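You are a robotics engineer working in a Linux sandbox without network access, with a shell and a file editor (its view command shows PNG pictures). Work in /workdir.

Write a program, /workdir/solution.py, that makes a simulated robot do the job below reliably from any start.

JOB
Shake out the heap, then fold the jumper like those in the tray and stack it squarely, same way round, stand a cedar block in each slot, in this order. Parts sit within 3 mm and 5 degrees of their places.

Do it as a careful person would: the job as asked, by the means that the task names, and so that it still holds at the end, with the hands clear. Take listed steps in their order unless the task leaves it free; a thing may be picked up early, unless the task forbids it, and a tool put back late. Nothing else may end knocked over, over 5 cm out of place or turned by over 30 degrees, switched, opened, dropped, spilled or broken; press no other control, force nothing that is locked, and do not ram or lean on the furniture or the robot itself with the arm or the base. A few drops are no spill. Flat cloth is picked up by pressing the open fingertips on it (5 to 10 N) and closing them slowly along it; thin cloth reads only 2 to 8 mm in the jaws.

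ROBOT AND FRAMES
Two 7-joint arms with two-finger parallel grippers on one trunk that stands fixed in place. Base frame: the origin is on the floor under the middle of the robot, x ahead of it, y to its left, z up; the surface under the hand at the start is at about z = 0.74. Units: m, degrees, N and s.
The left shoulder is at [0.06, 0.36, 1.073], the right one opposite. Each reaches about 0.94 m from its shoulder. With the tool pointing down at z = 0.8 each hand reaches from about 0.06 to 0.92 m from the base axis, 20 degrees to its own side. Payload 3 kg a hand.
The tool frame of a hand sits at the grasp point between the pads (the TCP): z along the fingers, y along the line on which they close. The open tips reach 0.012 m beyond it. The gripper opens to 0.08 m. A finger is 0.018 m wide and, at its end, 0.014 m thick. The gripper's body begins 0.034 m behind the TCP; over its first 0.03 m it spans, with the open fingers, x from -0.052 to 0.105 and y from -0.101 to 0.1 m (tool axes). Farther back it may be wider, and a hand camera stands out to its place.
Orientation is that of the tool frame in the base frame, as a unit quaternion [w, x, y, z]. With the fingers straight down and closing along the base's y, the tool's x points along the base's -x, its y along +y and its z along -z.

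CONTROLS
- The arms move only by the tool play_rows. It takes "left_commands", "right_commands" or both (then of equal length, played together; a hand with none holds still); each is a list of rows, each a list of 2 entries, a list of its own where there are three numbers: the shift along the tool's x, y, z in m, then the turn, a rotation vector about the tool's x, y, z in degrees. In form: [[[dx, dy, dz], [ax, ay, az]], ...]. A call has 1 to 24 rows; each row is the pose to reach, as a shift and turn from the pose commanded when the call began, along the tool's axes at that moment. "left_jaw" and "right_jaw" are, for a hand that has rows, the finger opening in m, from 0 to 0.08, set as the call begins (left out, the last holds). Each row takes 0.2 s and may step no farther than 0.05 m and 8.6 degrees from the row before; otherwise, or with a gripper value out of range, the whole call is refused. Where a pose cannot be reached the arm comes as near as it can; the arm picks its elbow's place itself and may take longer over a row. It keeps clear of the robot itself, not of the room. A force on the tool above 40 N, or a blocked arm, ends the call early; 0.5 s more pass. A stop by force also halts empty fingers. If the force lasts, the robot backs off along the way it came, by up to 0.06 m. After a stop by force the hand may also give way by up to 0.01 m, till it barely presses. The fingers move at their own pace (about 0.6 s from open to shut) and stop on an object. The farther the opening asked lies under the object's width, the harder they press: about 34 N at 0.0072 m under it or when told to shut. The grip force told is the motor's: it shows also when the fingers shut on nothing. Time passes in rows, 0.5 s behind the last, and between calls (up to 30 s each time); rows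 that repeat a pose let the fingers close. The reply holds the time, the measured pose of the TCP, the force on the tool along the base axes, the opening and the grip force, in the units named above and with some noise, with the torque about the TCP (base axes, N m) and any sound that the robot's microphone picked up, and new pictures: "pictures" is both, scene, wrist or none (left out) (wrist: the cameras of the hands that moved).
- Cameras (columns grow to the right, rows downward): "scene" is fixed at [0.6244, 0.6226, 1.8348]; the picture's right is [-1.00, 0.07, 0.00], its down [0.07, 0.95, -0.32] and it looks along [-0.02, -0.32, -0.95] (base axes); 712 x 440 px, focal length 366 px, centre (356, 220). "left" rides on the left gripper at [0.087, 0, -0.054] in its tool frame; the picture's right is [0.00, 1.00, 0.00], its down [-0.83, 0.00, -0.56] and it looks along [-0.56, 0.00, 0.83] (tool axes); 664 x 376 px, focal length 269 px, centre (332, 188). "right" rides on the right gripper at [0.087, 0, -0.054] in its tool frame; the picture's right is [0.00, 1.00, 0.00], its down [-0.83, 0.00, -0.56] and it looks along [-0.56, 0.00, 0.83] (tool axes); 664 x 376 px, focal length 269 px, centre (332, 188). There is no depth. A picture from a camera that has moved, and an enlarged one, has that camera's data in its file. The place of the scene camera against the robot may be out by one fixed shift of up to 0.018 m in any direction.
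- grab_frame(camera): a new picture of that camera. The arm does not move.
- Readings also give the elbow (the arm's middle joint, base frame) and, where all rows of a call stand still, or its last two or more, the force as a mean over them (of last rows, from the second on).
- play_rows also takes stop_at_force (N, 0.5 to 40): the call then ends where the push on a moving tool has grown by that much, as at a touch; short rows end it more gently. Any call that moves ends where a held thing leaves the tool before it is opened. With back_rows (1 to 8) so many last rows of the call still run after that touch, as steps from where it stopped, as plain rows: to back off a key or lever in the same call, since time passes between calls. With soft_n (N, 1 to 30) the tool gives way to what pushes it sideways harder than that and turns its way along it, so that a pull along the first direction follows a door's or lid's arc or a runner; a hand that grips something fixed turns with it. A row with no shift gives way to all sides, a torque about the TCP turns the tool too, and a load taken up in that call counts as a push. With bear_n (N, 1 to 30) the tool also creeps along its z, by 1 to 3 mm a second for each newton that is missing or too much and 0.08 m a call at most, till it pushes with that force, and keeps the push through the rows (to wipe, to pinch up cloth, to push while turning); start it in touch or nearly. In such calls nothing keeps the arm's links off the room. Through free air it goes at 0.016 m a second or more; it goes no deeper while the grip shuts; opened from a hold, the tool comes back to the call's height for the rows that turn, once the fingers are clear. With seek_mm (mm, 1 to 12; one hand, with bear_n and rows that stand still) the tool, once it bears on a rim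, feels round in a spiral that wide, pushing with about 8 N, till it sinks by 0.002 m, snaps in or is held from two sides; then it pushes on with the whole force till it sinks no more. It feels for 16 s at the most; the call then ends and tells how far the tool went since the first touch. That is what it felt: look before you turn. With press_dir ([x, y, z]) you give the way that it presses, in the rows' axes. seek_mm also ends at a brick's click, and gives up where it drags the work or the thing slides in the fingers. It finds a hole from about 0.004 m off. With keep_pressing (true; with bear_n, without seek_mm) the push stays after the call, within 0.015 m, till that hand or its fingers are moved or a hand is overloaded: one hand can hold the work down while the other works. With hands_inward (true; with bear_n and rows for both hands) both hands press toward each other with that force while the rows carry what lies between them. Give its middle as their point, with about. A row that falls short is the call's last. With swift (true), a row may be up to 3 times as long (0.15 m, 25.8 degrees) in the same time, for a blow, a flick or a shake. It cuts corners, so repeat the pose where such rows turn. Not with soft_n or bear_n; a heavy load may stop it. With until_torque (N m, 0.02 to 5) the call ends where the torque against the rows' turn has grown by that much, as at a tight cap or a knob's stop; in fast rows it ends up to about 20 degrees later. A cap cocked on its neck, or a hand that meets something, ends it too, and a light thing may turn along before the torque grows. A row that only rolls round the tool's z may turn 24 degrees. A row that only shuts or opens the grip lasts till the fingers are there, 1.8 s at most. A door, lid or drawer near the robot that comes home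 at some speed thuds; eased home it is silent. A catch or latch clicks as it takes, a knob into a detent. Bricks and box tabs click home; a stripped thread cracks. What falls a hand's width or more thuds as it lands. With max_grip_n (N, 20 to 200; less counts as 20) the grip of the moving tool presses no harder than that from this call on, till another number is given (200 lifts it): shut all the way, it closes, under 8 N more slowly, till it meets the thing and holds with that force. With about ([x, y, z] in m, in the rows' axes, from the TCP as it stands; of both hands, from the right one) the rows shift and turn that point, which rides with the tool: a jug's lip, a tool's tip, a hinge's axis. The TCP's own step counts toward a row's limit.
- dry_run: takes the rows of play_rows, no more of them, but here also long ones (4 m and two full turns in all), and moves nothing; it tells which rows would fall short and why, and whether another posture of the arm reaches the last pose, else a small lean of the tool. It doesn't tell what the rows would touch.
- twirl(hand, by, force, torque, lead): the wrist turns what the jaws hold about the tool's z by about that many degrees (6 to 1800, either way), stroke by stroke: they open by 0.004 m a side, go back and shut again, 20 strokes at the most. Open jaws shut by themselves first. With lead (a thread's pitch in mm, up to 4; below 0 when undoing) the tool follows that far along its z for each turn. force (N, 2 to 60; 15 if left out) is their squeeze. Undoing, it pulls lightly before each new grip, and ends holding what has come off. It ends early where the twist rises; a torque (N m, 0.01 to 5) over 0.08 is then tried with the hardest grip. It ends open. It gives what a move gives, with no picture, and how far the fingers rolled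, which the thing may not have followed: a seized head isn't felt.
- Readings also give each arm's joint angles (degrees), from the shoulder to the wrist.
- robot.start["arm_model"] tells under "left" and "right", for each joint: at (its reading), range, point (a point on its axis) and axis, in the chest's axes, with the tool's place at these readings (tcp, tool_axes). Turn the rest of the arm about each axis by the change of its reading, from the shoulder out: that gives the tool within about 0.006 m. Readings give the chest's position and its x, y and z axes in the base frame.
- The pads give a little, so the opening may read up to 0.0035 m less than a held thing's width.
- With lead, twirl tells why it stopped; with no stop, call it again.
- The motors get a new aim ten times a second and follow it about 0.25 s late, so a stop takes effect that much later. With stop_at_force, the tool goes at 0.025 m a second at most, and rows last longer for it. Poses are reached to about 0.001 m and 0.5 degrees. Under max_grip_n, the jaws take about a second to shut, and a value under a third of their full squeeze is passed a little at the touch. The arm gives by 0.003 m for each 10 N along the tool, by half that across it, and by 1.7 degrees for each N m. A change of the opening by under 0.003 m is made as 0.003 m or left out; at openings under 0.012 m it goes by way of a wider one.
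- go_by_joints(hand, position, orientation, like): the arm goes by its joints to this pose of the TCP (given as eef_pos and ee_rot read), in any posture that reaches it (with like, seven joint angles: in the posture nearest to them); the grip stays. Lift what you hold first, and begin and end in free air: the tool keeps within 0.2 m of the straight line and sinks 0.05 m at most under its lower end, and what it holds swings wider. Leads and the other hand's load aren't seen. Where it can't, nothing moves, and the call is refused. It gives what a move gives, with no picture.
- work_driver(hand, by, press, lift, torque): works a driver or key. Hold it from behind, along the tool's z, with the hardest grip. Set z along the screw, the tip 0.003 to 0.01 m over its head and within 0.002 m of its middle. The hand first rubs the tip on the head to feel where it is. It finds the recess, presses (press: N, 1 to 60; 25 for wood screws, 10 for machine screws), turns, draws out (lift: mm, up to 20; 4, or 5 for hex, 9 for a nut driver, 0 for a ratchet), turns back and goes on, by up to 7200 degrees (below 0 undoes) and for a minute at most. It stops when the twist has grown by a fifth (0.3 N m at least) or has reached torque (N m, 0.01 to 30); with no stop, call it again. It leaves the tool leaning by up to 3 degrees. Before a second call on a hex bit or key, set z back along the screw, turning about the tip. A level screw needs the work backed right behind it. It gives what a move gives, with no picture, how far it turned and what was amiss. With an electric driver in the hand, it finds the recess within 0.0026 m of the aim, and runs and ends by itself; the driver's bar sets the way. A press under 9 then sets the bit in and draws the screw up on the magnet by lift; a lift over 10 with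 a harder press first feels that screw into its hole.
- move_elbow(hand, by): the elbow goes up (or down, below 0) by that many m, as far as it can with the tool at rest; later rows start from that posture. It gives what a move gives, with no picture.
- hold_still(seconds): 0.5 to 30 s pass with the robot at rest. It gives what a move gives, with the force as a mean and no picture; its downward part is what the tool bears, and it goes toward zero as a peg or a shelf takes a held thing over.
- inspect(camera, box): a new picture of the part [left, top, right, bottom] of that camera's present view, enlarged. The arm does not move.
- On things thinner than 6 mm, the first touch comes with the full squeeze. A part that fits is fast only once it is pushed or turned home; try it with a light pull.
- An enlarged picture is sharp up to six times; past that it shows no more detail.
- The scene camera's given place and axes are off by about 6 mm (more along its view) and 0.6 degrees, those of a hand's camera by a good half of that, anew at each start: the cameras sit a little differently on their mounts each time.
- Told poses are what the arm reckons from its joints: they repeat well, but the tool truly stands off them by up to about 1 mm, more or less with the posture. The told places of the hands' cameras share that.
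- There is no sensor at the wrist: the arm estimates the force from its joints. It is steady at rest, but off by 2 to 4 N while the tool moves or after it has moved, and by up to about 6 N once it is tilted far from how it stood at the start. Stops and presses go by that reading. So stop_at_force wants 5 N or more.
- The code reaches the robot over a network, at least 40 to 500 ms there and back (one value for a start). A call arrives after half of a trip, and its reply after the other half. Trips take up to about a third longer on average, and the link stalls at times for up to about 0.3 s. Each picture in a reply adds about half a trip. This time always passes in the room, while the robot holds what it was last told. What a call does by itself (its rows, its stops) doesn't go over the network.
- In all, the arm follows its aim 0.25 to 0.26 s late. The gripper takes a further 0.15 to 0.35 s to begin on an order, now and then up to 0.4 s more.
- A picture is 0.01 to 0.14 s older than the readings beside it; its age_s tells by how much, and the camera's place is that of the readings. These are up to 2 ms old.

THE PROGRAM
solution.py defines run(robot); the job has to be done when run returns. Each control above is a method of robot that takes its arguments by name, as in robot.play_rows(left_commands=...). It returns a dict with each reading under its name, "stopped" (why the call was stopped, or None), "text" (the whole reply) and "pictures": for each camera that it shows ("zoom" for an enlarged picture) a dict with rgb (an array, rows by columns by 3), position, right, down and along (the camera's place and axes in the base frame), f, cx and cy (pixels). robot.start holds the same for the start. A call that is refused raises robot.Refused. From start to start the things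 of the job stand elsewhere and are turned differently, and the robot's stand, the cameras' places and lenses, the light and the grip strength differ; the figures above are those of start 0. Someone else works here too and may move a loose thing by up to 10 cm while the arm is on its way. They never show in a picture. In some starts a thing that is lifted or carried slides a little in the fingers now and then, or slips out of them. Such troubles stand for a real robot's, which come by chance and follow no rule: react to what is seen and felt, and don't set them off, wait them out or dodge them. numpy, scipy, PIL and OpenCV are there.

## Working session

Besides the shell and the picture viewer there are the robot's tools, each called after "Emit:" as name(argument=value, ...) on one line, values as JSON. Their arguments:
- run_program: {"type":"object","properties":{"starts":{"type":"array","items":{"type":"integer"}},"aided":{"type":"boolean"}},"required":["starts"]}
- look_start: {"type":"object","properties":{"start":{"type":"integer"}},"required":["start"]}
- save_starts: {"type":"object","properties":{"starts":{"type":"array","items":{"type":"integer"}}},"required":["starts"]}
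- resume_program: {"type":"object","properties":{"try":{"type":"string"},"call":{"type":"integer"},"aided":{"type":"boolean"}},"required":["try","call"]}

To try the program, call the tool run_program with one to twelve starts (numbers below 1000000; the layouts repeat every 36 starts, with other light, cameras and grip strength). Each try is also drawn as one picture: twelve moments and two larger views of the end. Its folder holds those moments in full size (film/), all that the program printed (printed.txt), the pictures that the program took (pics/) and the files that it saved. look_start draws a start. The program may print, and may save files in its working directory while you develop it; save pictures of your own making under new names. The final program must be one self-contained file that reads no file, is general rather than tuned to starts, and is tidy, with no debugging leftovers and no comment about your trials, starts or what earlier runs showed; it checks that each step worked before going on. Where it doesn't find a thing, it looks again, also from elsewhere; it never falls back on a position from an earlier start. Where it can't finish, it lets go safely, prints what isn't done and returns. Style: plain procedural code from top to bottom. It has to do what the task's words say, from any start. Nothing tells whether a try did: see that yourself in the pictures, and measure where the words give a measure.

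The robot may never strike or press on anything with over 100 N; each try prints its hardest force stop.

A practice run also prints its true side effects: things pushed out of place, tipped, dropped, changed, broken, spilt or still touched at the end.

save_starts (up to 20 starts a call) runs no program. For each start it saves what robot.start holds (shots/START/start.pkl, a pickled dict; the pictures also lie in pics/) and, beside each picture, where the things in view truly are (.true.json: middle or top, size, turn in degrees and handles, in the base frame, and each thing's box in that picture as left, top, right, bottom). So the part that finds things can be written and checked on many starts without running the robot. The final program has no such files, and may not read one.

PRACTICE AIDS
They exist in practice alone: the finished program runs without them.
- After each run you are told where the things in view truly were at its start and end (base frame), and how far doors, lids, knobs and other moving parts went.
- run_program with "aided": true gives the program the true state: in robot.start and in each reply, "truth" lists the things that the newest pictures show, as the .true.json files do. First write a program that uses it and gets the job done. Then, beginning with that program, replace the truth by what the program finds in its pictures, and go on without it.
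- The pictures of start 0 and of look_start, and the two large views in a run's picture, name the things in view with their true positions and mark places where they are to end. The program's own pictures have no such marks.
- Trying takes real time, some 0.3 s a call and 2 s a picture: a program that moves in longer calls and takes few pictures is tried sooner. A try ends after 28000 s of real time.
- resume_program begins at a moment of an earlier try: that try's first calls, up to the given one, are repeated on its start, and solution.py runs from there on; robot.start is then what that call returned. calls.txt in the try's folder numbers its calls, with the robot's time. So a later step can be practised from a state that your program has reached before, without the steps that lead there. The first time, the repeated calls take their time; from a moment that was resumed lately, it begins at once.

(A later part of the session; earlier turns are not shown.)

View /workdir/view/a.png

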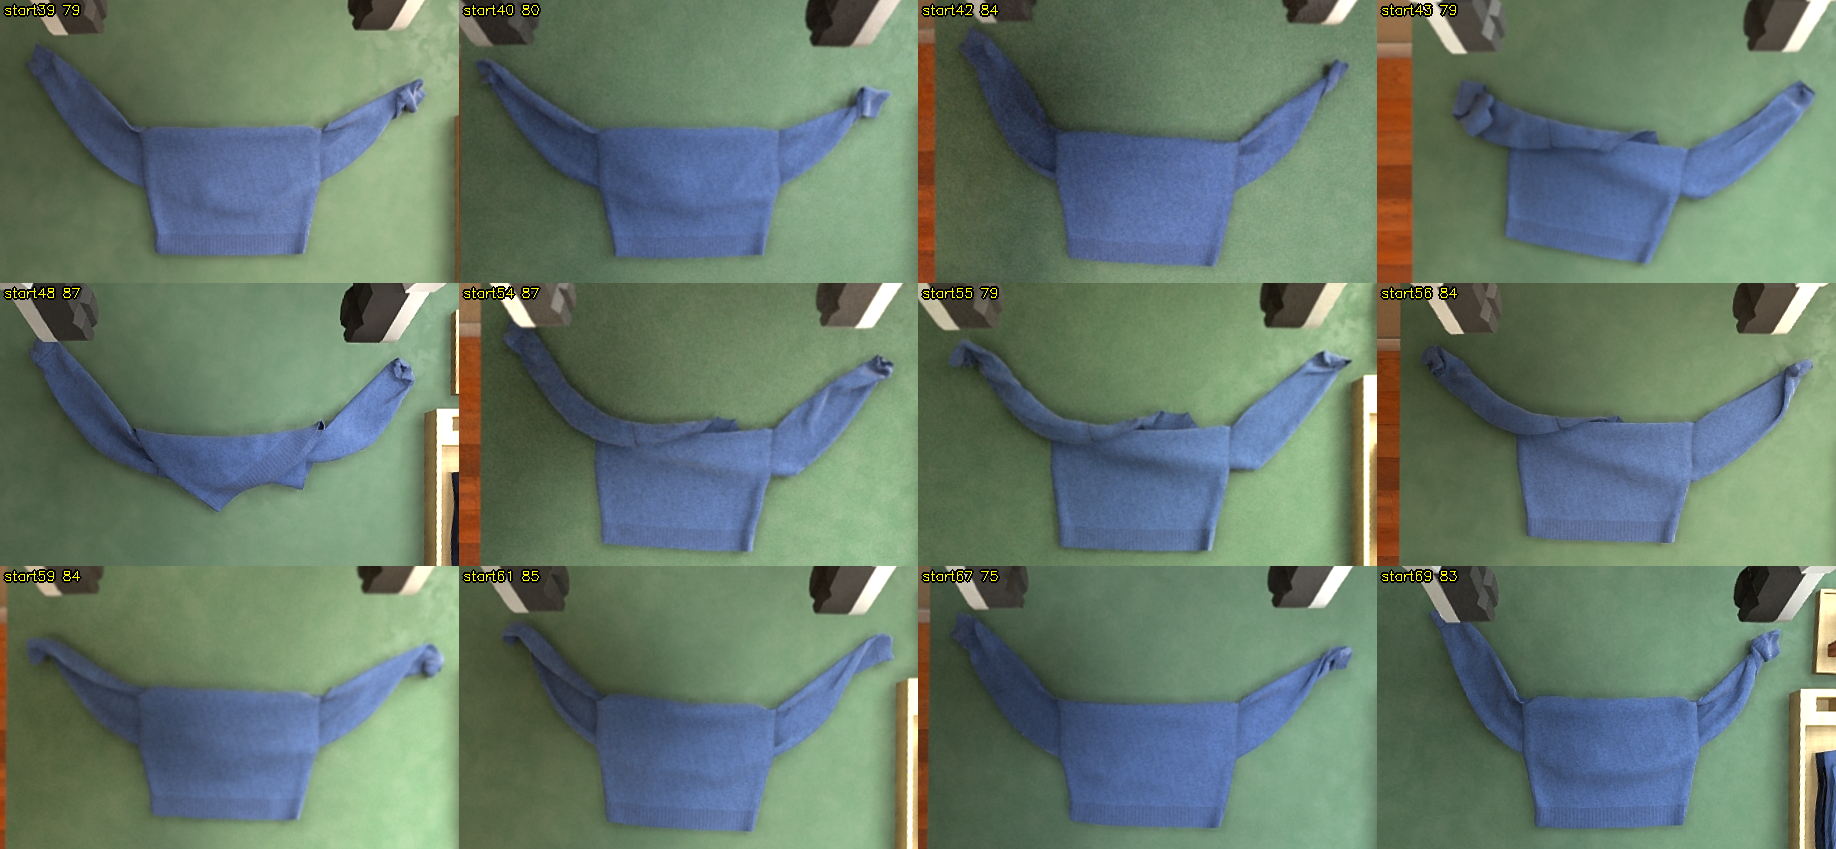

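```bash
cd /workdir && wc -l src/*.py && cat src/cloth.py
```

```text
  229 src/blocks.py
   80 src/blockvision.py
  532 src/cloth.py
  131 src/clothvision.py
  388 src/core.py
   35 src/main.py
   85 src/survey.py
   81 src/tray.py
 1561 total
# ---------------------------------------------------------------- handling cloth

def tip_pose(hand, xy, floor, yaw, lean=0.0):
    """The pose with both fingertips on a place, leaned along the hand's heading as far as the arm needs."""
    pose = within_reach(hand, make_pose(xy, floor + 0.012, yaw, heading(yaw) * lean), heading(yaw))
    tilt = np.radians(np.linalg.norm(pose[4:]))
    return shifted(pose, *(-0.012 * np.sin(tilt) * unit(pose[4:])), 0.012 * (np.cos(tilt) - 1) + 0.009 * np.sin(tilt))


def lay_pose(hand, xy, floor, yaw, lean=(0.0, 0.0)):
    """The pose with the fingertips over a place, high enough for the body of a leaning gripper."""
    pose = within_reach(hand, make_pose(xy, floor + 0.012, yaw, lean))
    return shifted(pose, dz=max(TABLE + 0.012 - body_height(pose), 0.0))


def strain(hand, pose):
    """How badly a pose on the table suits the arm, counted in degrees of lean."""
    return np.linalg.norm(pose[4:]) + 3000 * (overreach(hand, pose) + max(TABLE + 0.005 - body_height(pose), 0.0))


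def best_pinch(hands, xy, closing, slack, near=0.0, ends=()):
    """The hand and the pose that pinch best at a place, closing near a line; the first hand is preferred."""
    choices = []
    for hand in hands:
        onward = max([strain(hand, lay_pose(hand, end, TABLE, 0.0)) for end in ends], default=0.0)
        for turn in range(-slack, slack + 1, 15):
            for yaw in jaw_yaws(hand, xy, heading(bearing(closing) + turn)):
                pose = tip_pose(hand, xy, TABLE, yaw)
                cost = strain(hand, pose) + 0.5 * onward + 0.4 * abs(turn) + 0.1 * abs(yaw - near)
                choices.append((cost + 10 * hands.index(hand), hand, pose))
    return min(choices, key=lambda choice: choice[0])[1:]


def park(hand):
    """Takes a hand out of the other's way."""
    if not arrived(hand, within_reach(hand, rest_pose(hand))):
        travel(hand, rest_pose(hand))


def come_over(goals):
    """Brings the hands over these poses; a hand that has none makes way."""
    if len(goals) == 1:
        park(OTHER[next(iter(goals))])
    middle = np.mean([pose[1] for pose in goals.values()])
    for hand in sorted(goals, key=lambda hand: SIDE[hand] * (pose_of(hand)[1] - middle)):
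        travel(hand, shifted(goals[hand], dy=0.05 * SIDE[hand] * (len(goals) - 1), dz=0.16))


def holds_cloth(hand):
    return 0.0009 < reading(hand, "width") < 0.022


def check_hold(hands):
    if not all(holds_cloth(hand) for hand in hands):
        raise Trouble("the cloth has slipped from the fingers")


def let_go(hands, opening=0.03):
    """Opens the fingers and lifts them off the cloth."""
    set_jaws(dict.fromkeys(hands, opening))
    aside = 0.06 * (len(hands) - 1) * (pose_of("left")[1] - pose_of("right")[1] < 0.2)
    move({hand: [shifted(pose_of(hand), dz=0.05), shifted(pose_of(hand), dy=aside * SIDE[hand], dz=0.05 + aside)]
          for hand in hands}, step=0.02)


def pinch(goals, opening, thickness=0.003):
    """Presses the open fingertips on the cloth at these poses and shuts them along it; after a miss they open wider."""
    opening = min(opening + 0.007 * STATE["misses"], 0.064)
    move({hand: [shifted(pose, dz=0.06), shifted(pose, dz=thickness + 0.005)] for hand, pose in goals.items()},
         jaw=dict.fromkeys(goals, opening))
    for _ in range(5):
        play({hand: [None] * 4 for hand in goals}, bear_n=7)
        if all(reading(hand, "ft_force")[2] > 4 or pose_of(hand)[2] < goals[hand][2] + 0.002 for hand in goals):
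            break
    astride = all(pose_of(hand)[2] < goals[hand][2] + 0.001 for hand in goals)
    for _ in range(4):
        if not set_jaws(dict.fromkeys(goals, 0.0), rows=3, bear_n=2 if astride else 7)["stopped"]:
            break
    log("pinch", {h: (pose_of(h) - goals[h])[:3] for h in goals}, [reading(h, "width") for h in goals])  # dev
    if not all(holds_cloth(hand) for hand in goals):
        STATE["misses"] += 1
        let_go(goals, opening)
        raise Missed("no cloth is between the pads")
    STATE["misses"] = 0


def lay_over(paths, opening):
    """Lays the pinched cloth over along these ways and lets go of it."""
    attempt(move, paths, 0.035, 1)
    try:
        check_hold(paths)
    finally:
        let_go(paths, opening)


def carry(start, closing, end, rise, turn=0.0):
    """Pinches the cloth with one hand and lays it over to another place, turned as far as the wrist allows."""
    hand, grip = best_pinch(HANDS, start, closing, 45, -turn / 2, [end])
    yaw = [yaw for yaw in grip[3] + turn * np.linspace(0, 1, 7) if yaw == grip[3] or wrist_room(hand, end, yaw) > 20][-1]
    come_over({hand: grip})
    pinch({hand: grip}, 0.03)
    lay_over({hand: arc(grip, lay_pose(hand, end, TABLE + 0.012, yaw), rise)}, 0.025)


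def see_jumper(spot, height):
    """The map of the jumper from a new picture of this place."""
    park("right")
    return cloth_map(look("left", spot, height), spot)


# ---------------------------------------------------------------- shaking the jumper out
# Hung by its cuffs the jumper doubles over at the armpits. It is laid down so, and then
# opened by its hem: that leaves it on its face, with the collar toward the robot.

HALF_CHEST = 0.147
SLEEVE = 0.2                            # from the armpit to where the cuff is pinched
LAST_ROUND, LAST_SHAKE = 1400.0, 2000.0 # the times after which neither is begun anew


def choose_bench():
    """Sets the place on the bare table where both hands can work on the jumper."""
    x, y = STATE["tray"][:2]
    STATE["middle"] = y + np.interp(y, [-0.71, -0.65, -0.38, -0.28, -0.16, -0.06], [0.6, 0.54, 0.54, 0.44, 0.44, 0.4])
    STATE["bench"] = np.array([max(0.52 - 0.4 * max(STATE["middle"] - 0.18, 0.0), x + 0.03), STATE["middle"]])


def find_jumper(spot):
    """The map of the jumper; it is sought at this place first, then all over the table."""
    places = [spot] + [STATE["home"][:2] + offset for offset in ((0.3, 0.75), (0.1, 0.7), (0.3, 0.35), (0.05, 0.35))]
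    for place in places:
        try:
            cloth = see_jumper(place, 0.5)
        except Trouble:
            continue
        middle = covered(cloth).mean(0)
        return cloth if np.linalg.norm(middle - place) < 0.12 else see_jumper(middle, 0.5)
    raise Trouble("the jumper is not to be seen")


def take_end(spot, side):
    """Pinches the end that sticks out to one side with the left hand, farther in after each miss.
    Gives the yaw at which the end's far edge faces right."""
    cloth = find_jumper(spot)
    end, way = cloth_tip(cloth, np.array([0.0, side]))
    bunched = np.linalg.norm(end - covered(cloth).mean(0)) < 0.2
    if bunched:
        cloth = see_jumper((end + covered(cloth).mean(0)) / 2, 0.27)
        end, way = cloth_tip(cloth, np.array([0.0, side]))
    inward = (0.016 if bunched else 0.005) * min(STATE["misses"], 4)
    grip = best_pinch(["left"], end - inward * way, across(way) if bunched else way, 60, 80.0 if bunched else 0.0)[1]
    come_over({"left": grip})
    pinch({"left": grip}, 0.05 if bunched else 0.03, 0.01 + 0.7 * inward if bunched else 0.004)
    log("end", end, bearing(way), grip)  # dev
    return np.clip(wrap(grip[3] - bearing(way) + 90 * side - 30) - 60, -110, 45)


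def drape(yaw, again):
    """Lifts the jumper clear by the left hand and trails it over the table; gives its far end, which is a cuff.
    If the jumper spans its full width, the left hand holds the other."""
    y = max(STATE["middle"], STATE["tray"][1] + 0.44 + 0.06 * again)
    low = pose_of("left")
    high = make_pose((0.5, max(y - 0.22, -0.22)), 1.55, yaw)
    move({"left": [at_height(low, 0.9), at_height(0.75 * low + 0.25 * high, 1.2), high]}, hold=8)
    check_hold(["left"])
    move({"left": [shifted(high, dy=0.04, dz=-0.11), make_pose((0.5, y + 0.07), 1.3, yaw),
                   make_pose((0.5, y + 0.36), 1.08, yaw)]}, step=0.04)
    check_hold(["left"])
    spot = high[:2] + [0.0, 0.05]
    end, way = cloth_tip(cloth_map(look("right", spot, 0.35), spot), np.array([0.0, -1.0]))
    log("far end", end - STATE["bench"], bearing(way), thing("blue jumper"))  # dev
    if end[1] > high[1] + 0.135:
        raise Trouble("the left hand holds no cuff")
    return end, way


def take_cuff(end, way, again):
    """Pinches the trailing cuff with the right hand; gives the yaw at which its sleeve hangs untwisted."""
    grip = best_pinch(["right"], end, way, 45, 0.0 if again else 180.0)[1]
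    travel("right", shifted(grip, dz=0.16))
    insist(pinch, {"right": grip}, 0.03)
    return 0.0 if again else np.clip(wrap(grip[3] - bearing(way) - 180.0) - 10, 0, 135)


def put_down():
    """Lays whatever cloth the hands still hold down on the bench, and frees both. From the left hand
    alone it goes down aslant, so that its lowest end, which is a cuff, stays out to the right."""
    holding = [hand for hand in HANDS if holds_cloth(hand) and pose_of(hand)[2] > 0.8]
    aside = np.clip((pose_of("left")[1] - pose_of("right")[1]) / 2, 0.0, 0.25) * (len(holding) - 1)
    x, y = STATE["home"][:2]
    paths = {}
    for hand in HANDS:
        pose = pose_of(hand)
        end = np.r_[STATE["bench"] + [0.0, aside * SIDE[hand]], 0.8, pose[3:]]
        if hand not in holding:
            attempt(let_go, [hand], 0.05)
            attempt(park, hand)
        elif holding == ["left"]:
            paths[hand] = [at_height(pose, 1.35), make_pose((x - 0.03, max(y + 0.27, -0.2)), 1.4),
                           make_pose((x + 0.24, y + 0.78), 0.8)]
        else:
            paths[hand] = [at_height(pose, max(pose[2], 1.15)), at_height(end, 1.15), end]
    if holding:
        attempt(move, paths)
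        attempt(let_go, holding, 0.05)


def shake_and_lay(yaws):
    """Shakes the jumper between the hands and draws it onto the table."""
    def by_cuffs(*steps):
        return {hand: [make_pose(STATE["bench"] + [ahead, SIDE[hand] * aside], z, yaws[hand]) for ahead, aside, z in steps]
                for hand in HANDS}

    move(by_cuffs((0.03, 0.28, 1.15), (0.03, 0.335, 1.2)))
    play({hand: [shifted(pose_of(hand), dz=0.05 * k) for k in (1, 1, -1, -1, 1, 1, -1, -1, 0, 0, 0)] for hand in HANDS},
         swift=True)
    check_hold(HANDS)
    aside = np.clip(STATE["middle"] - STATE["tray"][1] - 0.16, 0.25, 0.32)
    ahead = np.sqrt(0.214 ** 2 - (aside - 0.15) ** 2)
    back = max(-0.26, 0.26 - STATE["bench"][0])
    move(by_cuffs((back, 0.335, 1.13)), hold=3)
    move(by_cuffs((back, 0.335, 1.095), (back + 0.16, 0.335, 0.995), (ahead - 0.02, aside + 0.005, 0.8), (ahead, aside, 0.768)),
         step=0.03)
    check_hold(HANDS)
    let_go(HANDS, 0.04)


def find_hem():
    """The map of the doubled jumper, the place of its hem and the hem's width."""
    cloth = see_jumper(STATE["bench"] - [0.05, 0.0], 0.5)
    corners = hem_corners(cloth)
    along = corners["left"] - corners["right"]
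    hem, width = np.r_[(corners["left"] + corners["right"]) / 2, bearing(along) - 90], np.linalg.norm(along)
    log("hem", hem, width, thing("blue jumper"))  # dev
    if not (0.2 < width < 0.31 and abs(hem[2]) < 25):
        raise Trouble("the hem does not lie straight")
    return cloth, hem, width


def swing_sleeves(cloth, armpits, ahead):
    """Lays both sleeves out straight, with the cuffs ahead of the armpits (1) or behind them (-1)."""
    for side in (1.0, -1.0):
        cuff, way = cloth_tip(cloth, side * across(heading(armpits[2])))
        out = 0.16 if side > 0 else np.clip(armpits[1] - STATE["tray"][1] - 0.19 - HALF_CHEST, 0.065, 0.16)
        sleeve = np.array([ahead * np.sqrt(SLEEVE ** 2 - out ** 2), side * out])
        end = placed(armpits, sleeve + [0.0, side * HALF_CHEST])
        log("swing", own(armpits, cuff), bearing(way), own(armpits, end))  # dev
        insist(carry, cuff, way, end, 0.7 * abs(sleeve[0]), wrap(armpits[2] + bearing(sleeve) - bearing(way)))


def turn_hem(depth, high):
    """Turns the hem over a fold that lies this deep, if need be so high that the body hangs; gives the armpits' place."""
    _, hem, width = find_hem()
    grips, paths = {}, {}
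    for hand in HANDS:
        v = SIDE[hand] * (width / 2 - 0.014)
        grips[hand] = best_pinch([hand], placed(hem, (0.006, v)), heading(hem[2]), 15, -90 * SIDE[hand])[1]
        end = lay_pose(hand, placed(hem, (2 * depth, v)), TABLE + 0.014, grips[hand][3])
        paths[hand] = arc(grips[hand], end, 0.14)
        if high:
            paths[hand] = [lay_pose(hand, placed(hem, (u, v)), TABLE + height, end[3]) for u, height in
                           ((0.02, 0.1), (0.07, 0.2), (0.025, 0.35), (0.105, 0.31), (0.28, 0.16), (0.38, 0.06))] + [end]
    come_over(grips)
    pinch(grips, 0.045)
    lay_over(paths, 0.04)
    return np.r_[placed(hem, (depth + 0.018, 0.0)), hem[2]]


def open_out(again):
    """Opens the doubled jumper; gives the place that it should then have. Where a shoulder may lie twisted,
    the body is hung from its hem, with the sleeves laid back so that they are not dragged."""
    cloth, hem, _ = find_hem()
    fold = far_fold(cloth, hem)
    depth, skew = own(hem, fold)[0], fold[2] - hem[2]
    log("fold", depth, skew)  # dev
    if not (0.17 < depth < 0.24 and abs(skew) < 10):
        raise Trouble("the jumper does not lie doubled at its armpits")
    twisted = max(near_edge(cloth, fold, v) for v in (-0.17, 0.17)) > -0.05
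    log("twisted", twisted)  # dev
    again = again or STATE["v"].get("high")  # dev
    if twisted or again:
        swing_sleeves(cloth, fold, -1.0)
        armpits = insist(turn_hem, depth, True)
        swing_sleeves(see_jumper(armpits, 0.5), armpits, 1.0)
    else:
        armpits = insist(turn_hem, depth, False) + [0.0, 0.0, skew / 2]
    return np.r_[placed(armpits, (-0.136, 0.0)), armpits[2]]


def shake_out(spot, again):
    """Shakes the heap out and lays the jumper flat on its face; gives its place."""
    side = -1.0
    for tries in range(8):
        try:
            yaw = insist(take_end, spot, side)
            spot, side = STATE["bench"], -1.0
            cuff = drape(yaw - 25, again)
            side = 1.0
            shake_and_lay({"left": yaw, "right": take_cuff(*cuff, again)})
            guess = open_out(again)
            place, shoulders, flanks = fit_body(see_jumper(placed(guess, (0.17, 0.0)), 0.5), guess)
            log("flat", place, own(guess, place), place[2] - guess[2], shoulders, flanks, thing("blue jumper"))  # dev
            if shoulders.max() < 0.008 + 0.001 * tries and flanks.max() < 0.012:
                seam = front_seam(look("left", placed(place, (0.04, 0.0)), 0.22), place, TABLE + 0.004, 0.02)
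                log("seam", seam)  # dev
                if seam[0] < 0.012:
                    return place
                side = -1.0
        except Trouble as trouble:
            log("trouble", trouble)  # dev
            put_down()
        again = True
        if STATE["reply"]["t"] > LAST_SHAKE:
            break
    raise Trouble("the jumper does not come to lie flat")


# ---------------------------------------------------------------- folding

CREASE = 0.087                          # of the side folds, from the jumper's middle line
APART = 0.064                           # of the two hands on folded cloth, from its middle line


def fold_flap(place, side, u, edge):
    """Folds the cloth's edge at this point in over the side crease."""
    start, end = placed(place, [(u, side * (edge - 0.005)), (u, side * min(2 * CREASE - edge + 0.003, 0.058))])
    carry(start, end - start, end, 0.035)


def fold_side(place, side):
    """Folds one side in: the shoulder, the hem's corner, then the sleeve across and down the back."""
    outward = side * across(heading(place[2]))
    insist(fold_flap, place, side, 0.1, 0.151)
    cloth = see_jumper(placed(place, (0.19, side * 0.08)), 0.42)
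    cuff, way = cloth_tip(cloth, outward)
    u = max(np.arange(0.28, 0.335, 0.01), key=lambda u: edge_at(cloth, place, side, u) + 0.15 * u)
    log("side", own(place, cuff), bearing(way), u, edge_at(cloth, place, side, u), thing("blue jumper"))  # dev
    if CREASE + 0.012 < edge_at(cloth, place, side, u) < 0.16:
        attempt(insist, fold_flap, place, side, u, edge_at(cloth, place, side, u))
    for _ in range(3):
        attempt(carry, cuff, way, placed(place, (0.3, -side * 0.02)), 0.12, side * 80.0)
        cloth = see_jumper(placed(place, (0.18, side * 0.03)), 0.42)
        if (side * own(place, covered(cloth))[:, 1]).max() < 0.14:
            return cloth
        cuff, way = cloth_tip(cloth, outward)
    raise Trouble("a sleeve does not stay folded in")


def tuck_in(cloth, place):
    """Folds in what still sticks out at the ends of the strip; gives its map."""
    for _ in range(3):
        edge, side, u = max((edge_at(cloth, place, side, u), side, u) for side in (1.0, -1.0)
                            for u in (0.04, 0.05, 0.06, 0.07, 0.27, 0.29, 0.31, 0.33))
        log("tuck", edge, side, u, np.round(1000 * widths(cloth, place, LENGTH)), thing("blue jumper"))  # dev
        if edge < CREASE + 0.016:
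            break
        attempt(fold_flap, place, side, u, edge)
        cloth = see_jumper(placed(place, (0.17, 0.0)), 0.46)
    return cloth


def edge_grips(cloth, place, inset, dip):
    """Poses of both hands, side by side on the near edge of the folded cloth, with the jaws closing across it."""
    grips = {}
    for hand in HANDS:
        xy = placed(place, (near_edge(cloth, place, SIDE[hand] * APART) + inset, SIDE[hand] * APART))
        options = [tip_pose(hand, xy, TABLE, place[2] - (90 - turn) * SIDE[hand], 15.0) for turn in (0, 15, 30, 45)]
        grips[hand] = options[np.argmin([strain(hand, pose) + 4 * k for k, pose in enumerate(options)])]
        grips[hand][4:] += dip * heading(place[2])
    return grips


def carried(hand, grip, start, goal, shift, floor, back=0.0):
    """A grip on folded cloth, moved from one place to another and along it, with the fingertips at a height."""
    lean = heading(goal[2] - 90 * SIDE[hand]) * 15.0 - heading(goal[2]) * back
    return lay_pose(hand, placed(goal, own(start, grip) + [shift, 0.0]), floor, grip[3] + goal[2] - start[2], lean)


def take_shoulders(place):
    """Pinches both corners at the collar end of the strip; gives the grips, the strip's place and its length."""
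    cloth = see_jumper(placed(place, (0.17, 0.0)), 0.46)
    strip, length = middle_line(cloth, place[2])
    log("strip", own(place, strip), strip[2] - place[2], length, np.round(1000 * widths(cloth, strip, length)))  # dev
    if not 0.32 < length < 0.39 or abs(widths(cloth, strip, length) - 0.172).max() > 0.043:
        raise Trouble("the sides are not folded in neatly")
    grips = edge_grips(cloth, strip, 0.012, 6.0)
    come_over(grips)
    pinch(grips, 0.045, 0.008)
    return grips, strip, length


def fold_in_half(grips, strip, length):
    """Lays the collar end of the strip over onto its hem."""
    ends = {hand: carried(hand, grip, strip, strip, length - 0.015 - 2 * own(strip, grip)[0], TABLE + 0.018)
            for hand, grip in grips.items()}
    lay_over({hand: arc(grips[hand], ends[hand], 0.12) for hand in HANDS}, 0.04)
    return np.r_[placed(strip, (0.75 * length, 0.0)), strip[2]]


def fold_jumper(place):
    """Folds the flat jumper as those in the tray are folded; gives its place."""
    fold_side(place, 1.0)
    tuck_in(fold_side(place, -1.0), place)
    return fold_in_half(*insist(take_shoulders, place))


# ---------------------------------------------------------------- stacking

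def find_pile():
    park("left")
    pile = check_tray()[1]
    if pile is None:
        raise Trouble("the pile is not to be seen")
    STATE["pile"] = pile
    log("pile", pile, thing("folded jumper"))  # dev


def lift_by_fold(place):
    """Takes the folded jumper by the corners of its fold and lets it hang; gives the grips and its place."""
    cloth = see_jumper(place, 0.33)
    pack, size = box_around(covered(cloth), place[2])
    fill = len(covered(cloth)) * CELL ** 2 / size.prod()
    log("pack", pack, size, fill, thing("blue jumper"))  # dev
    if size.min() < 0.15 or size.max() > 0.225 or fill < 0.78:
        raise Trouble("the folded jumper is not square")
    grips = edge_grips(cloth, pack, 0.018, 7.0)
    come_over(grips)
    pinch(grips, 0.056, 0.016)
    move({hand: [carried(hand, grip, pack, pack, shift, TABLE + height) for shift, height in
                 ((0.02, 0.08), (0.06, 0.17), (0.06, 0.3))] for hand, grip in grips.items()}, step=0.03)
    check_hold(HANDS)
    return grips, pack


def lay_on_pile(grips, pack):
    """Trails the hanging jumper across the pile, which turns a dangling cuff under, and lays it back from the far edge."""
    pile = STATE["pile"]
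    back, ahead = np.interp(pile[0], [0.36, 0.43], [10.0, 0.0]), np.interp(pile[0], [0.36, 0.41], [0.012, 0.0])
    steps = ((0.06, 0.26, 0.0), (0.11, 0.2, 0.0), (0.174, 0.178, 0.0), (0.17, 0.153, 0.0), (0.128, 0.133, 0.0),
             (0.059, 0.075, 0.6), (-0.001, 0.02, 1.0))
    paths = {hand: [carried(hand, grip, pack, pile, shift + share * ahead, PILE_TOP + height, share * back)
                    for shift, height, share in steps] for hand, grip in grips.items()}
    move({hand: path[0] for hand, path in paths.items()}, step=0.03, hold=4)
    call("grab_frame", camera="scene")  # dev
    check_hold(HANDS)
    move({hand: path[1:] for hand, path in paths.items()}, step=0.015, hold=1)
    check_hold(HANDS)
    let_go(HANDS, 0.045)


def stack_jumper(place):
    """Lays the folded jumper on the pile; a tray that only one hand can reach is slid nearer first."""
    if STATE["tray"][1] < -0.48:
        park("left")
        slide_tray(np.r_[STATE["tray"][0], -0.41, STATE["tray"][2]])
    find_pile()
    lay_on_pile(*insist(lift_by_fold, place))


def overhang(way):
    """How far the stack reaches beyond one edge of the pile, as seen from straight over that edge."""
    pile = STATE["pile"]
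    picture = look("right", placed(pile, (PILE_HALF + 0.01) * way), 0.36)
    patches = blue_patches(picture, pile, (0.25, 0.25), PILE_TOP)
    if not patches:
        raise Trouble("the pile is not to be seen")
    return np.percentile(own(pile, patches[0][0]) @ way, 99.9) - PILE_HALF


def stack_faults(slack):
    """Looks at the jumper on the pile and tells what is amiss with it."""
    park("left")
    pile, top = STATE["pile"], PILE_TOP + 0.025
    picture = look("right", pile, 0.3)
    seam, (along, aside) = front_seam(picture, np.r_[placed(pile, (0.08, 0.0)), pile[2] + 180], top, 0.035)
    shades = ndimage.gaussian_filter(sample(picture, log_grey(picture), placed(pile, grid((-0.02, 0.0), (0.055, 0.07), top, 0.001))), 2.0)
    creases = np.hypot(*np.gradient(shades)).mean()
    beyond = [overhang(heading(turn)) for turn in (0, 90, 180, 270)]
    log("stack", seam, along, aside, creases, beyond, thing("blue jumper"), thing("folded jumper"))  # dev
    faults = {"its collar does not show in the middle": seam < 0.008 or abs(aside) > 0.019 + slack or abs(along) > 0.025 + slack,
              "it is not smooth": creases > 0.021,
              "it reaches over the pile's edge": max(beyond) > 0.016 + slack}
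    return [fault for fault, found in faults.items() if found]


def take_off_tray():
    """Lifts the jumper off the tray and sets it down on the bench."""
    park("left")
    patches = blue_patches(check_tray()[0], STATE["tray"], (0.3, 0.3), PILE_TOP)
    if not patches:
        raise Trouble("the jumper is not to be seen")
    grip = shifted(best_pinch(["right"], patches[0][0].mean(0) + [0.03, 0.0], (1.0, 0.0), 45, 90.0)[1], dz=PILE_TOP - TABLE)
    come_over({"right": grip})
    pinch({"right": grip}, 0.04, 0.035)
    move({"right": [at_height(grip, 1.3), make_pose(STATE["bench"] - [0.0, 0.1], 1.3, grip[3])]})
    put_down()


def start_over():
    """Gets the jumper back onto the bare table and the tray out of its way."""
    put_down()
    for _ in range(3):
        if attempt(find_jumper, STATE["bench"]):
            break
        attempt(take_off_tray)
    return_tray()


def return_tray():
    if np.linalg.norm(STATE["tray"][:2] - STATE["home"][:2]) > 0.025:
        park("left")
        slide_tray(STATE["home"])


def fold_and_stack():
    """Shakes out, folds and stacks the jumper, anew if it does not turn out well; tells what is still amiss with it."""
    spot, faults = STATE["home"][:2] + [0.3, 0.74], None
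    for rounds in range(4):
        if rounds:
            start_over()
        try:
            stack_jumper(fold_jumper(shake_out(spot, rounds > 0)))
            faults = stack_faults(0.002 * rounds)
        except Trouble as trouble:
            log("round trouble", trouble)  # dev
            faults = trouble
        log("round", rounds, faults)  # dev
        if not faults or STATE["reply"]["t"] > LAST_ROUND:
            break
        spot = STATE["bench"]
    if isinstance(faults, Trouble):
        raise faults
    return faults
```

```bash
cd /workdir && cat src/core.py
```

```text
from itertools import product

import cv2
import numpy as np
from scipy import ndimage
from scipy.optimize import least_squares
from scipy.spatial.transform import Rotation

HANDS = ("left", "right")
SIDE = {"left": 1.0, "right": -1.0}
OTHER = {"left": "right", "right": "left"}
SHOULDER = {"left": np.array([0.06, 0.36, 1.073]), "right": np.array([0.06, -0.36, 1.073])}
ARM_SPAN = (0.235, 0.697)               # shoulder to wrist: nearly folded, nearly straight
TABLE = 0.74
TOUCH = TABLE + 0.012                   # the TCP with the fingertips on the table
CAMERA_ON_HAND = np.array([0.087, 0.0, -0.054])
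HAND_BODY = np.array([[x, side * y, -0.034] for x, y in ((-0.052, 0.05), (-0.025, 0.1), (0.025, 0.1), (0.105, 0.05))
                      for side in (-1, 1)])
CELL = 0.002                            # the mesh of a map of the table
FINGERS_DOWN = Rotation.from_matrix(np.diag([-1.0, 1.0, -1.0]))

STATE = {}                              # the robot, its last reply and what has been measured


class Trouble(Exception):
    """A step did not work."""


class Missed(Trouble):
    """The fingers shut on nothing."""


def attempt(step, *arguments):
    """Runs a step that may fail without harm; tells whether it worked."""
    try:
        step(*arguments)
        return True
    except Trouble as trouble:
        log("attempt", step.__name__, trouble)  # dev
        return False


def insist(step, *arguments):
    """Runs a step, and up to three times more if the fingers miss."""
    for _ in range(3):
        try:
            return step(*arguments)
        except Missed:
            log("missed", step.__name__)  # dev
            continue
    return step(*arguments)


# ---------------------------------------------------------------- poses
# A pose is [x, y, z, yaw, lean x, lean y]. Yaw is the way the hand's camera faces; the jaws
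# close across it. The lean points where the fingers point, its length is the tilt in degrees.

def unit(v):
    v = np.asarray(v, float)
    return v / np.maximum(np.linalg.norm(v, axis=-1, keepdims=True), 1e-9)


def heading(degrees):
    return np.array([np.cos(np.radians(degrees)), np.sin(np.radians(degrees))])


def bearing(v):
    return float(np.degrees(np.arctan2(v[1], v[0])))


def across(v):
    return np.array([-v[1], v[0]])


def wrap(angle, period=360.0):
    return (angle + period / 2) % period - period / 2


def make_pose(xy, z, yaw=0.0, lean=(0.0, 0.0)):
    return np.array([xy[0], xy[1], z, yaw, lean[0], lean[1]], float)


def shifted(pose, dx=0.0, dy=0.0, dz=0.0):
    return pose + np.array([dx, dy, dz, 0.0, 0.0, 0.0])


def at_height(pose, z):
    return shifted(pose, dz=z - pose[2])


def rotation(poses):
    yaw, x, y = np.asarray(poses)[..., 3:].T
    lean = Rotation.from_rotvec(np.array([y, -x, 0 * x]).T, degrees=True)
    return lean * Rotation.from_rotvec(np.array([0 * x, 0 * x, yaw]).T, degrees=True) * FINGERS_DOWN


def reading(hand, name):
    return np.array(STATE["reply"][hand + "_" + name], float)


def tool_turn(hand):
    return Rotation.from_quat(np.roll(reading(hand, "ee_rot"), -1))


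def pose_of(hand):
    axes = tool_turn(hand).as_matrix()
    lean = unit(axes[:2, 2]) * np.degrees(np.arccos(np.clip(-axes[2, 2], -1, 1)))
    upright = Rotation.from_rotvec([-lean[1], lean[0], 0.0], degrees=True).as_matrix() @ axes
    last = STATE["yaw"][hand]
    position = reading(hand, "eef_pos")
    return make_pose(position, position[2], last + wrap(bearing(-upright[:2, 0]) - last), lean)


def stretch(hand, poses):
    """How far the wrist is from the shoulder with the tool at these poses."""
    tilt = np.radians(np.linalg.norm(poses[..., 4:], axis=-1, keepdims=True))
    fingers = np.concatenate([unit(poses[..., 4:]) * np.sin(tilt), -np.cos(tilt)], -1)
    flange = poses[..., :3] - 0.207 * fingers - SHOULDER[hand]
    along = (flange * fingers).sum(-1)
    return np.hypot(along, np.linalg.norm(flange - along[..., None] * fingers, axis=-1) - 0.088)


def overreach(hand, poses):
    """How far these poses lie outside of what the arm can reach."""
    span = stretch(hand, np.asarray(poses))
    return np.maximum(np.maximum(span - ARM_SPAN[1], ARM_SPAN[0] - span), 0.0)


def within_reach(hand, poses, way=None):
    """The poses, leaned out or in (or along a given way) as far as the arm needs."""
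    flat = np.atleast_2d(poses)
    outward = unit(flat[:, :2] - SHOULDER[hand][:2])
    way = outward if way is None else unit(way) * np.sign(outward @ way + 1e-9)[:, None]
    way = way * np.where(stretch(hand, flat) < ARM_SPAN[0], -1.0, 1.0)[:, None]
    tilts = np.arange(0.0, 80.0, 0.5)
    tried = np.repeat(flat[:, None], len(tilts), 1)
    tried[..., 4:] += way[:, None] * tilts[:, None]
    best = np.argmin(overreach(hand, tried) + 1e-4 * tilts, axis=1)
    return tried[np.arange(len(flat)), best].reshape(np.shape(poses))


def body_height(pose):
    """The height of the lowest corner of the gripper's body."""
    return pose[2] + rotation(pose).apply(HAND_BODY)[:, 2].min()


def wrist_room(hand, xy, yaw):
    """Degrees left before the wrist's last joint meets its stop."""
    middle = bearing(np.asarray(xy[:2]) - SHOULDER[hand][:2]) - 45.0 * SIDE[hand]
    return 164.0 - abs(yaw - middle)


def jaw_yaws(hand, xy, closing, near=0.0):
    """The yaws at which the jaws close along this line, the nearest to a preferred yaw first."""
    options = [wrap(bearing(closing) - 90.0, 180.0) + 180.0 * k for k in (-1, 0, 1)]
    return sorted((y for y in options if wrist_room(hand, xy, y) > 20), key=lambda y: abs(y - near))


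def tool_at(hand, angles):
    """The place and the axes of the tool at these joint angles."""
    model = STATE["robot"].start["arm_model"][hand]
    place, axes = np.array(model["tcp"]), np.array(model["tool_axes"]).T
    turns = np.array(model["axis"]) * (np.asarray(angles) - model["at"])[:, None]
    for point, turn in zip(model["point"][::-1], Rotation.from_rotvec(turns, degrees=True).as_matrix()[::-1]):
        place, axes = point + turn @ (place - point), turn @ axes
    return place + [0.0, 0.0, SHOULDER[hand][2]], axes


def easy_posture(hand, pose):
    """Joint angles for this pose with the elbow up and in one plane with the fingers."""
    facing = bearing(pose[:2] - SHOULDER[hand][:2])
    guess = np.array([-SIDE[hand] * facing, 20, 0, 110, 0, 45, SIDE[hand] * (pose[3] - facing)])
    wanted = rotation(pose).as_matrix()

    def misfit(angles):
        place, axes = tool_at(hand, angles)
        return np.r_[1000 * (place - pose[:3]), 100 * (axes - wanted).ravel(),
                     0.1 * angles[4], 0.05 * angles[2], 0.002 * (angles - guess)]

    return least_squares(misfit, guess, method="lm", max_nfev=200).x


# ---------------------------------------------------------------- moving

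def call(control, **arguments):
    """Calls one of the robot's controls and keeps its reply."""
    try:
        reply = getattr(STATE["robot"], control)(**arguments)
    except STATE["robot"].Refused as refusal:
        raise Trouble("the robot refuses: %s" % refusal) from None
    STATE["reply"] = {**STATE["reply"], "pictures": {}, **reply}
    return reply


def play(paths, jaw=None, **options):
    """One call: a list of poses for each hand, one a row; None keeps the hand where it is."""
    for hand, path in paths.items():
        origin, back = reading(hand, "eef_pos"), tool_turn(hand).inv()
        options[hand + "_commands"] = [
            [[0.0] * 3, [0.0] * 3] if pose is None else
            [back.apply(pose[:3] - origin).tolist(),
             (back * rotation(pose)).as_rotvec(degrees=True).tolist()] for pose in path]
        if jaw and hand in jaw:
            options[hand + "_jaw"] = float(jaw[hand])
    reply = call("play_rows", **options)
    for hand in paths:
        STATE["yaw"][hand] = unwound_yaw(hand)
    trace(paths, options)  # dev
    return reply


def unwound_yaw(hand):
    """The hand's yaw, counted on the turn that the wrist is on."""
    STATE["yaw"][hand] = bearing(reading(hand, "eef_pos") - SHOULDER[hand]) - 45.0 * SIDE[hand]
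    return pose_of(hand)[3]


def between(poses, places):
    return np.stack([np.interp(places, np.arange(len(poses)), column) for column in poses.T], -1)


def plan(goals, step):
    """Evenly paced rows through each hand's poses, and for each row how many it has passed."""
    legs = max(len(poses) for poses in goals.values())
    fine = np.linspace(0, legs, 30 * legs + 1)
    ways = {hand: within_reach(hand, between(np.array([pose_of(hand)] + list(poses)), fine))
            for hand, poses in goals.items()}
    cost = np.full(len(fine) - 1, 1e-6)
    for hand, way in ways.items():
        way[0] = pose_of(hand)
        turns = rotation(way)
        cost = np.maximum(cost, np.linalg.norm(np.diff(way[:, :3], axis=0), axis=1) / step)
        cost = np.maximum(cost, np.degrees((turns[:-1].inv() * turns[1:]).magnitude()) / 7.6)
    total = np.r_[0.0, np.cumsum(cost)]
    marks = np.linspace(0, total[-1], int(np.ceil(total[-1])) + 1)[1:]
    places = np.interp(marks, total, np.arange(len(total)))
    return {hand: between(way, places) for hand, way in ways.items()}, (places / 30).astype(int)


def arrived(hand, pose):
    turn = np.degrees((tool_turn(hand).inv() * rotation(pose)).magnitude())
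    return np.linalg.norm(reading(hand, "eef_pos") - pose[:3]) < 0.007 and turn < 4.0


def move(goals, step=0.045, hold=0, jaw=None, **options):
    """Takes each hand through its poses, in step with the other; a touch that is asked for ends the move."""
    goals = {hand: list(np.atleast_2d(poses)) for hand, poses in goals.items()}
    setbacks = 0
    while True:
        paths, passed = plan(goals, step)
        last = len(passed) + hold <= 24
        count = len(passed) if last else min(24, (len(passed) + 1) // 2)
        part = {h: list(path[:count]) + [path[-1]] * (hold * last) for h, path in paths.items()}
        asked = {name: value for name, value in options.items() if last or name != "pictures"}
        reply = play(part, jaw, **asked)
        if reply["stopped"]:
            if "stop_at_force" in options:
                return reply
            raise Trouble(reply["stopped"].split(";")[0])
        if all(arrived(hand, path[-1]) for hand, path in part.items()):
            if last:
                return reply
            done = passed[count - 1]
        else:
            setbacks += 1
            if setbacks > 3:
                raise Trouble("an arm cannot follow its way")
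            gaps = sum(np.linalg.norm(paths[h][:count, :3] - pose_of(h)[:3], axis=1) for h in paths)
            done = passed[np.argmin(gaps)]
        goals = {hand: poses[min(done, len(poses) - 1):] for hand, poses in goals.items()}


def swing(hand, pose):
    """Takes a hand to this pose by its joints, and the arm into an easy posture."""
    call("go_by_joints", hand=hand, position=pose[:3].tolist(),
         orientation=np.roll(rotation(pose).as_quat(), 1).tolist(), like=easy_posture(hand, pose).tolist())
    STATE["yaw"][hand] = unwound_yaw(hand)
    trace({hand: []}, {"goal": np.round(pose, 3).tolist()})  # dev


def travel(hand, pose):
    """Takes a hand up from the table and through free air to this pose."""
    if pose_of(hand)[2] < 0.895:
        move({hand: at_height(pose_of(hand), 0.91)})
    pose = within_reach(hand, pose)
    if not (attempt(swing, hand, pose) and arrived(hand, pose)):
        move({hand: pose})


def set_jaws(jaw, rows=1, **options):
    return play({hand: [None] * rows for hand in jaw}, jaw, **options)


def arc(start, end, rise, count=12):
    """Poses on a bow from start to end."""
    angles = np.pi * np.arange(1, count + 1) / count
    shares = 0.5 * angles / np.pi + 0.25 * (1 - np.cos(angles))
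    return [shifted(start + (end - start) * s, dz=rise * np.sin(a)) for s, a in zip(shares, angles)]


def rest_pose(hand):
    return make_pose((0.40, STATE["middle"] + 0.5 * SIDE[hand]), 1.1)


# ---------------------------------------------------------------- looking

def project(picture, points):
    d = np.asarray(points, float) - picture["position"]
    depth = np.maximum(d @ picture["along"], 1e-3)
    return np.stack([picture["cx"] + picture["f"] * (d @ picture["right"]) / depth,
                     picture["cy"] + picture["f"] * (d @ picture["down"]) / depth], -1)


def sample(picture, image, points):
    """What an image of this picture's size holds at these points in the room; 0 outside it."""
    u, v = np.moveaxis(project(picture, points) - 0.5, -1, 0)
    return ndimage.map_coordinates(np.asarray(image, np.float32), [v, u], order=1, output=float)


def in_view(picture, points):
    """Whether these points show in a hand's picture, clear of its border and of the fingers."""
    u, v = np.moveaxis(project(picture, points), -1, 0)
    height, width = picture["rgb"].shape[:2]
    return (u > 4) & (u < width - 4) & (v > 4) & (v < 0.67 * height)


def corrected(picture, mount):
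    """The picture with its camera shifted (m) and turned (radians) on its mount."""
    axes = np.array([picture["right"], picture["down"], picture["along"]])
    right, down, along = Rotation.from_rotvec(mount[3:]).as_matrix().T @ axes
    return dict(picture, position=picture["position"] + mount[:3] @ axes, right=right, down=down, along=along)


def grid(centre, half, z, cell):
    xs = centre[0] + np.arange(-half[0], half[0], cell)
    ys = centre[1] + np.arange(-half[1], half[1], cell)
    x, y = np.meshgrid(xs, ys, indexing="ij")
    return np.stack([x, y, np.full_like(x, z)], -1)


def log_colours(picture):
    return np.moveaxis(np.log(cv2.GaussianBlur(picture["rgb"].astype(np.float32), (0, 0), 0.8) + 4.0), -1, 0)


def log_grey(picture):
    return np.log(picture["rgb"].astype(np.float32).sum(-1) + 10.0)


def is_blue(picture):
    r, g, b = log_colours(picture)
    return np.minimum(b - g, 0.5 * (b - r)) > 0.07


def is_green(picture):
    r, g, b = log_colours(picture)
    return (g - r > 0.03) & (g - b > 0.0)


def redness(picture):
    r, g, b = log_colours(picture)
    return r - 1.5 * g + 0.5 * b


def view_pose(hand, xy, height, yaw=0.0):
    """A pose from which the hand's camera sees this place from above, clear of the fingers."""
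    poses = []
    for pitch in range(-24, 40, 2):
        pose = make_pose((0, 0), 0, yaw, heading(yaw) * pitch)
        back = heading(yaw) * height * np.tan(np.radians(pitch + 24))
        pose[:3] = np.r_[np.asarray(xy[:2]) - back, TABLE + height] - rotation(pose).apply(CAMERA_ON_HAND)
        poses.append(pose)
    return poses[np.argmin(overreach(hand, poses))]


def picture_of(hand):
    """The hand's picture at this moment."""
    if hand not in STATE["reply"]["pictures"]:
        call("grab_frame", camera=hand)
    return corrected(STATE["reply"]["pictures"][hand], STATE["mount"][hand])


def look(hand, xy, height, yaw=0.0):
    """A picture of this place from above."""
    pose = view_pose(hand, xy, height, yaw)
    above = at_height(pose_of(hand), max(pose_of(hand)[2], min(pose[2], 0.92)))
    move({hand: [above, pose]}, hold=1, jaw={hand: 0.08}, pictures="wrist")
    snap(picture_of(hand))  # dev
    return picture_of(hand)
```

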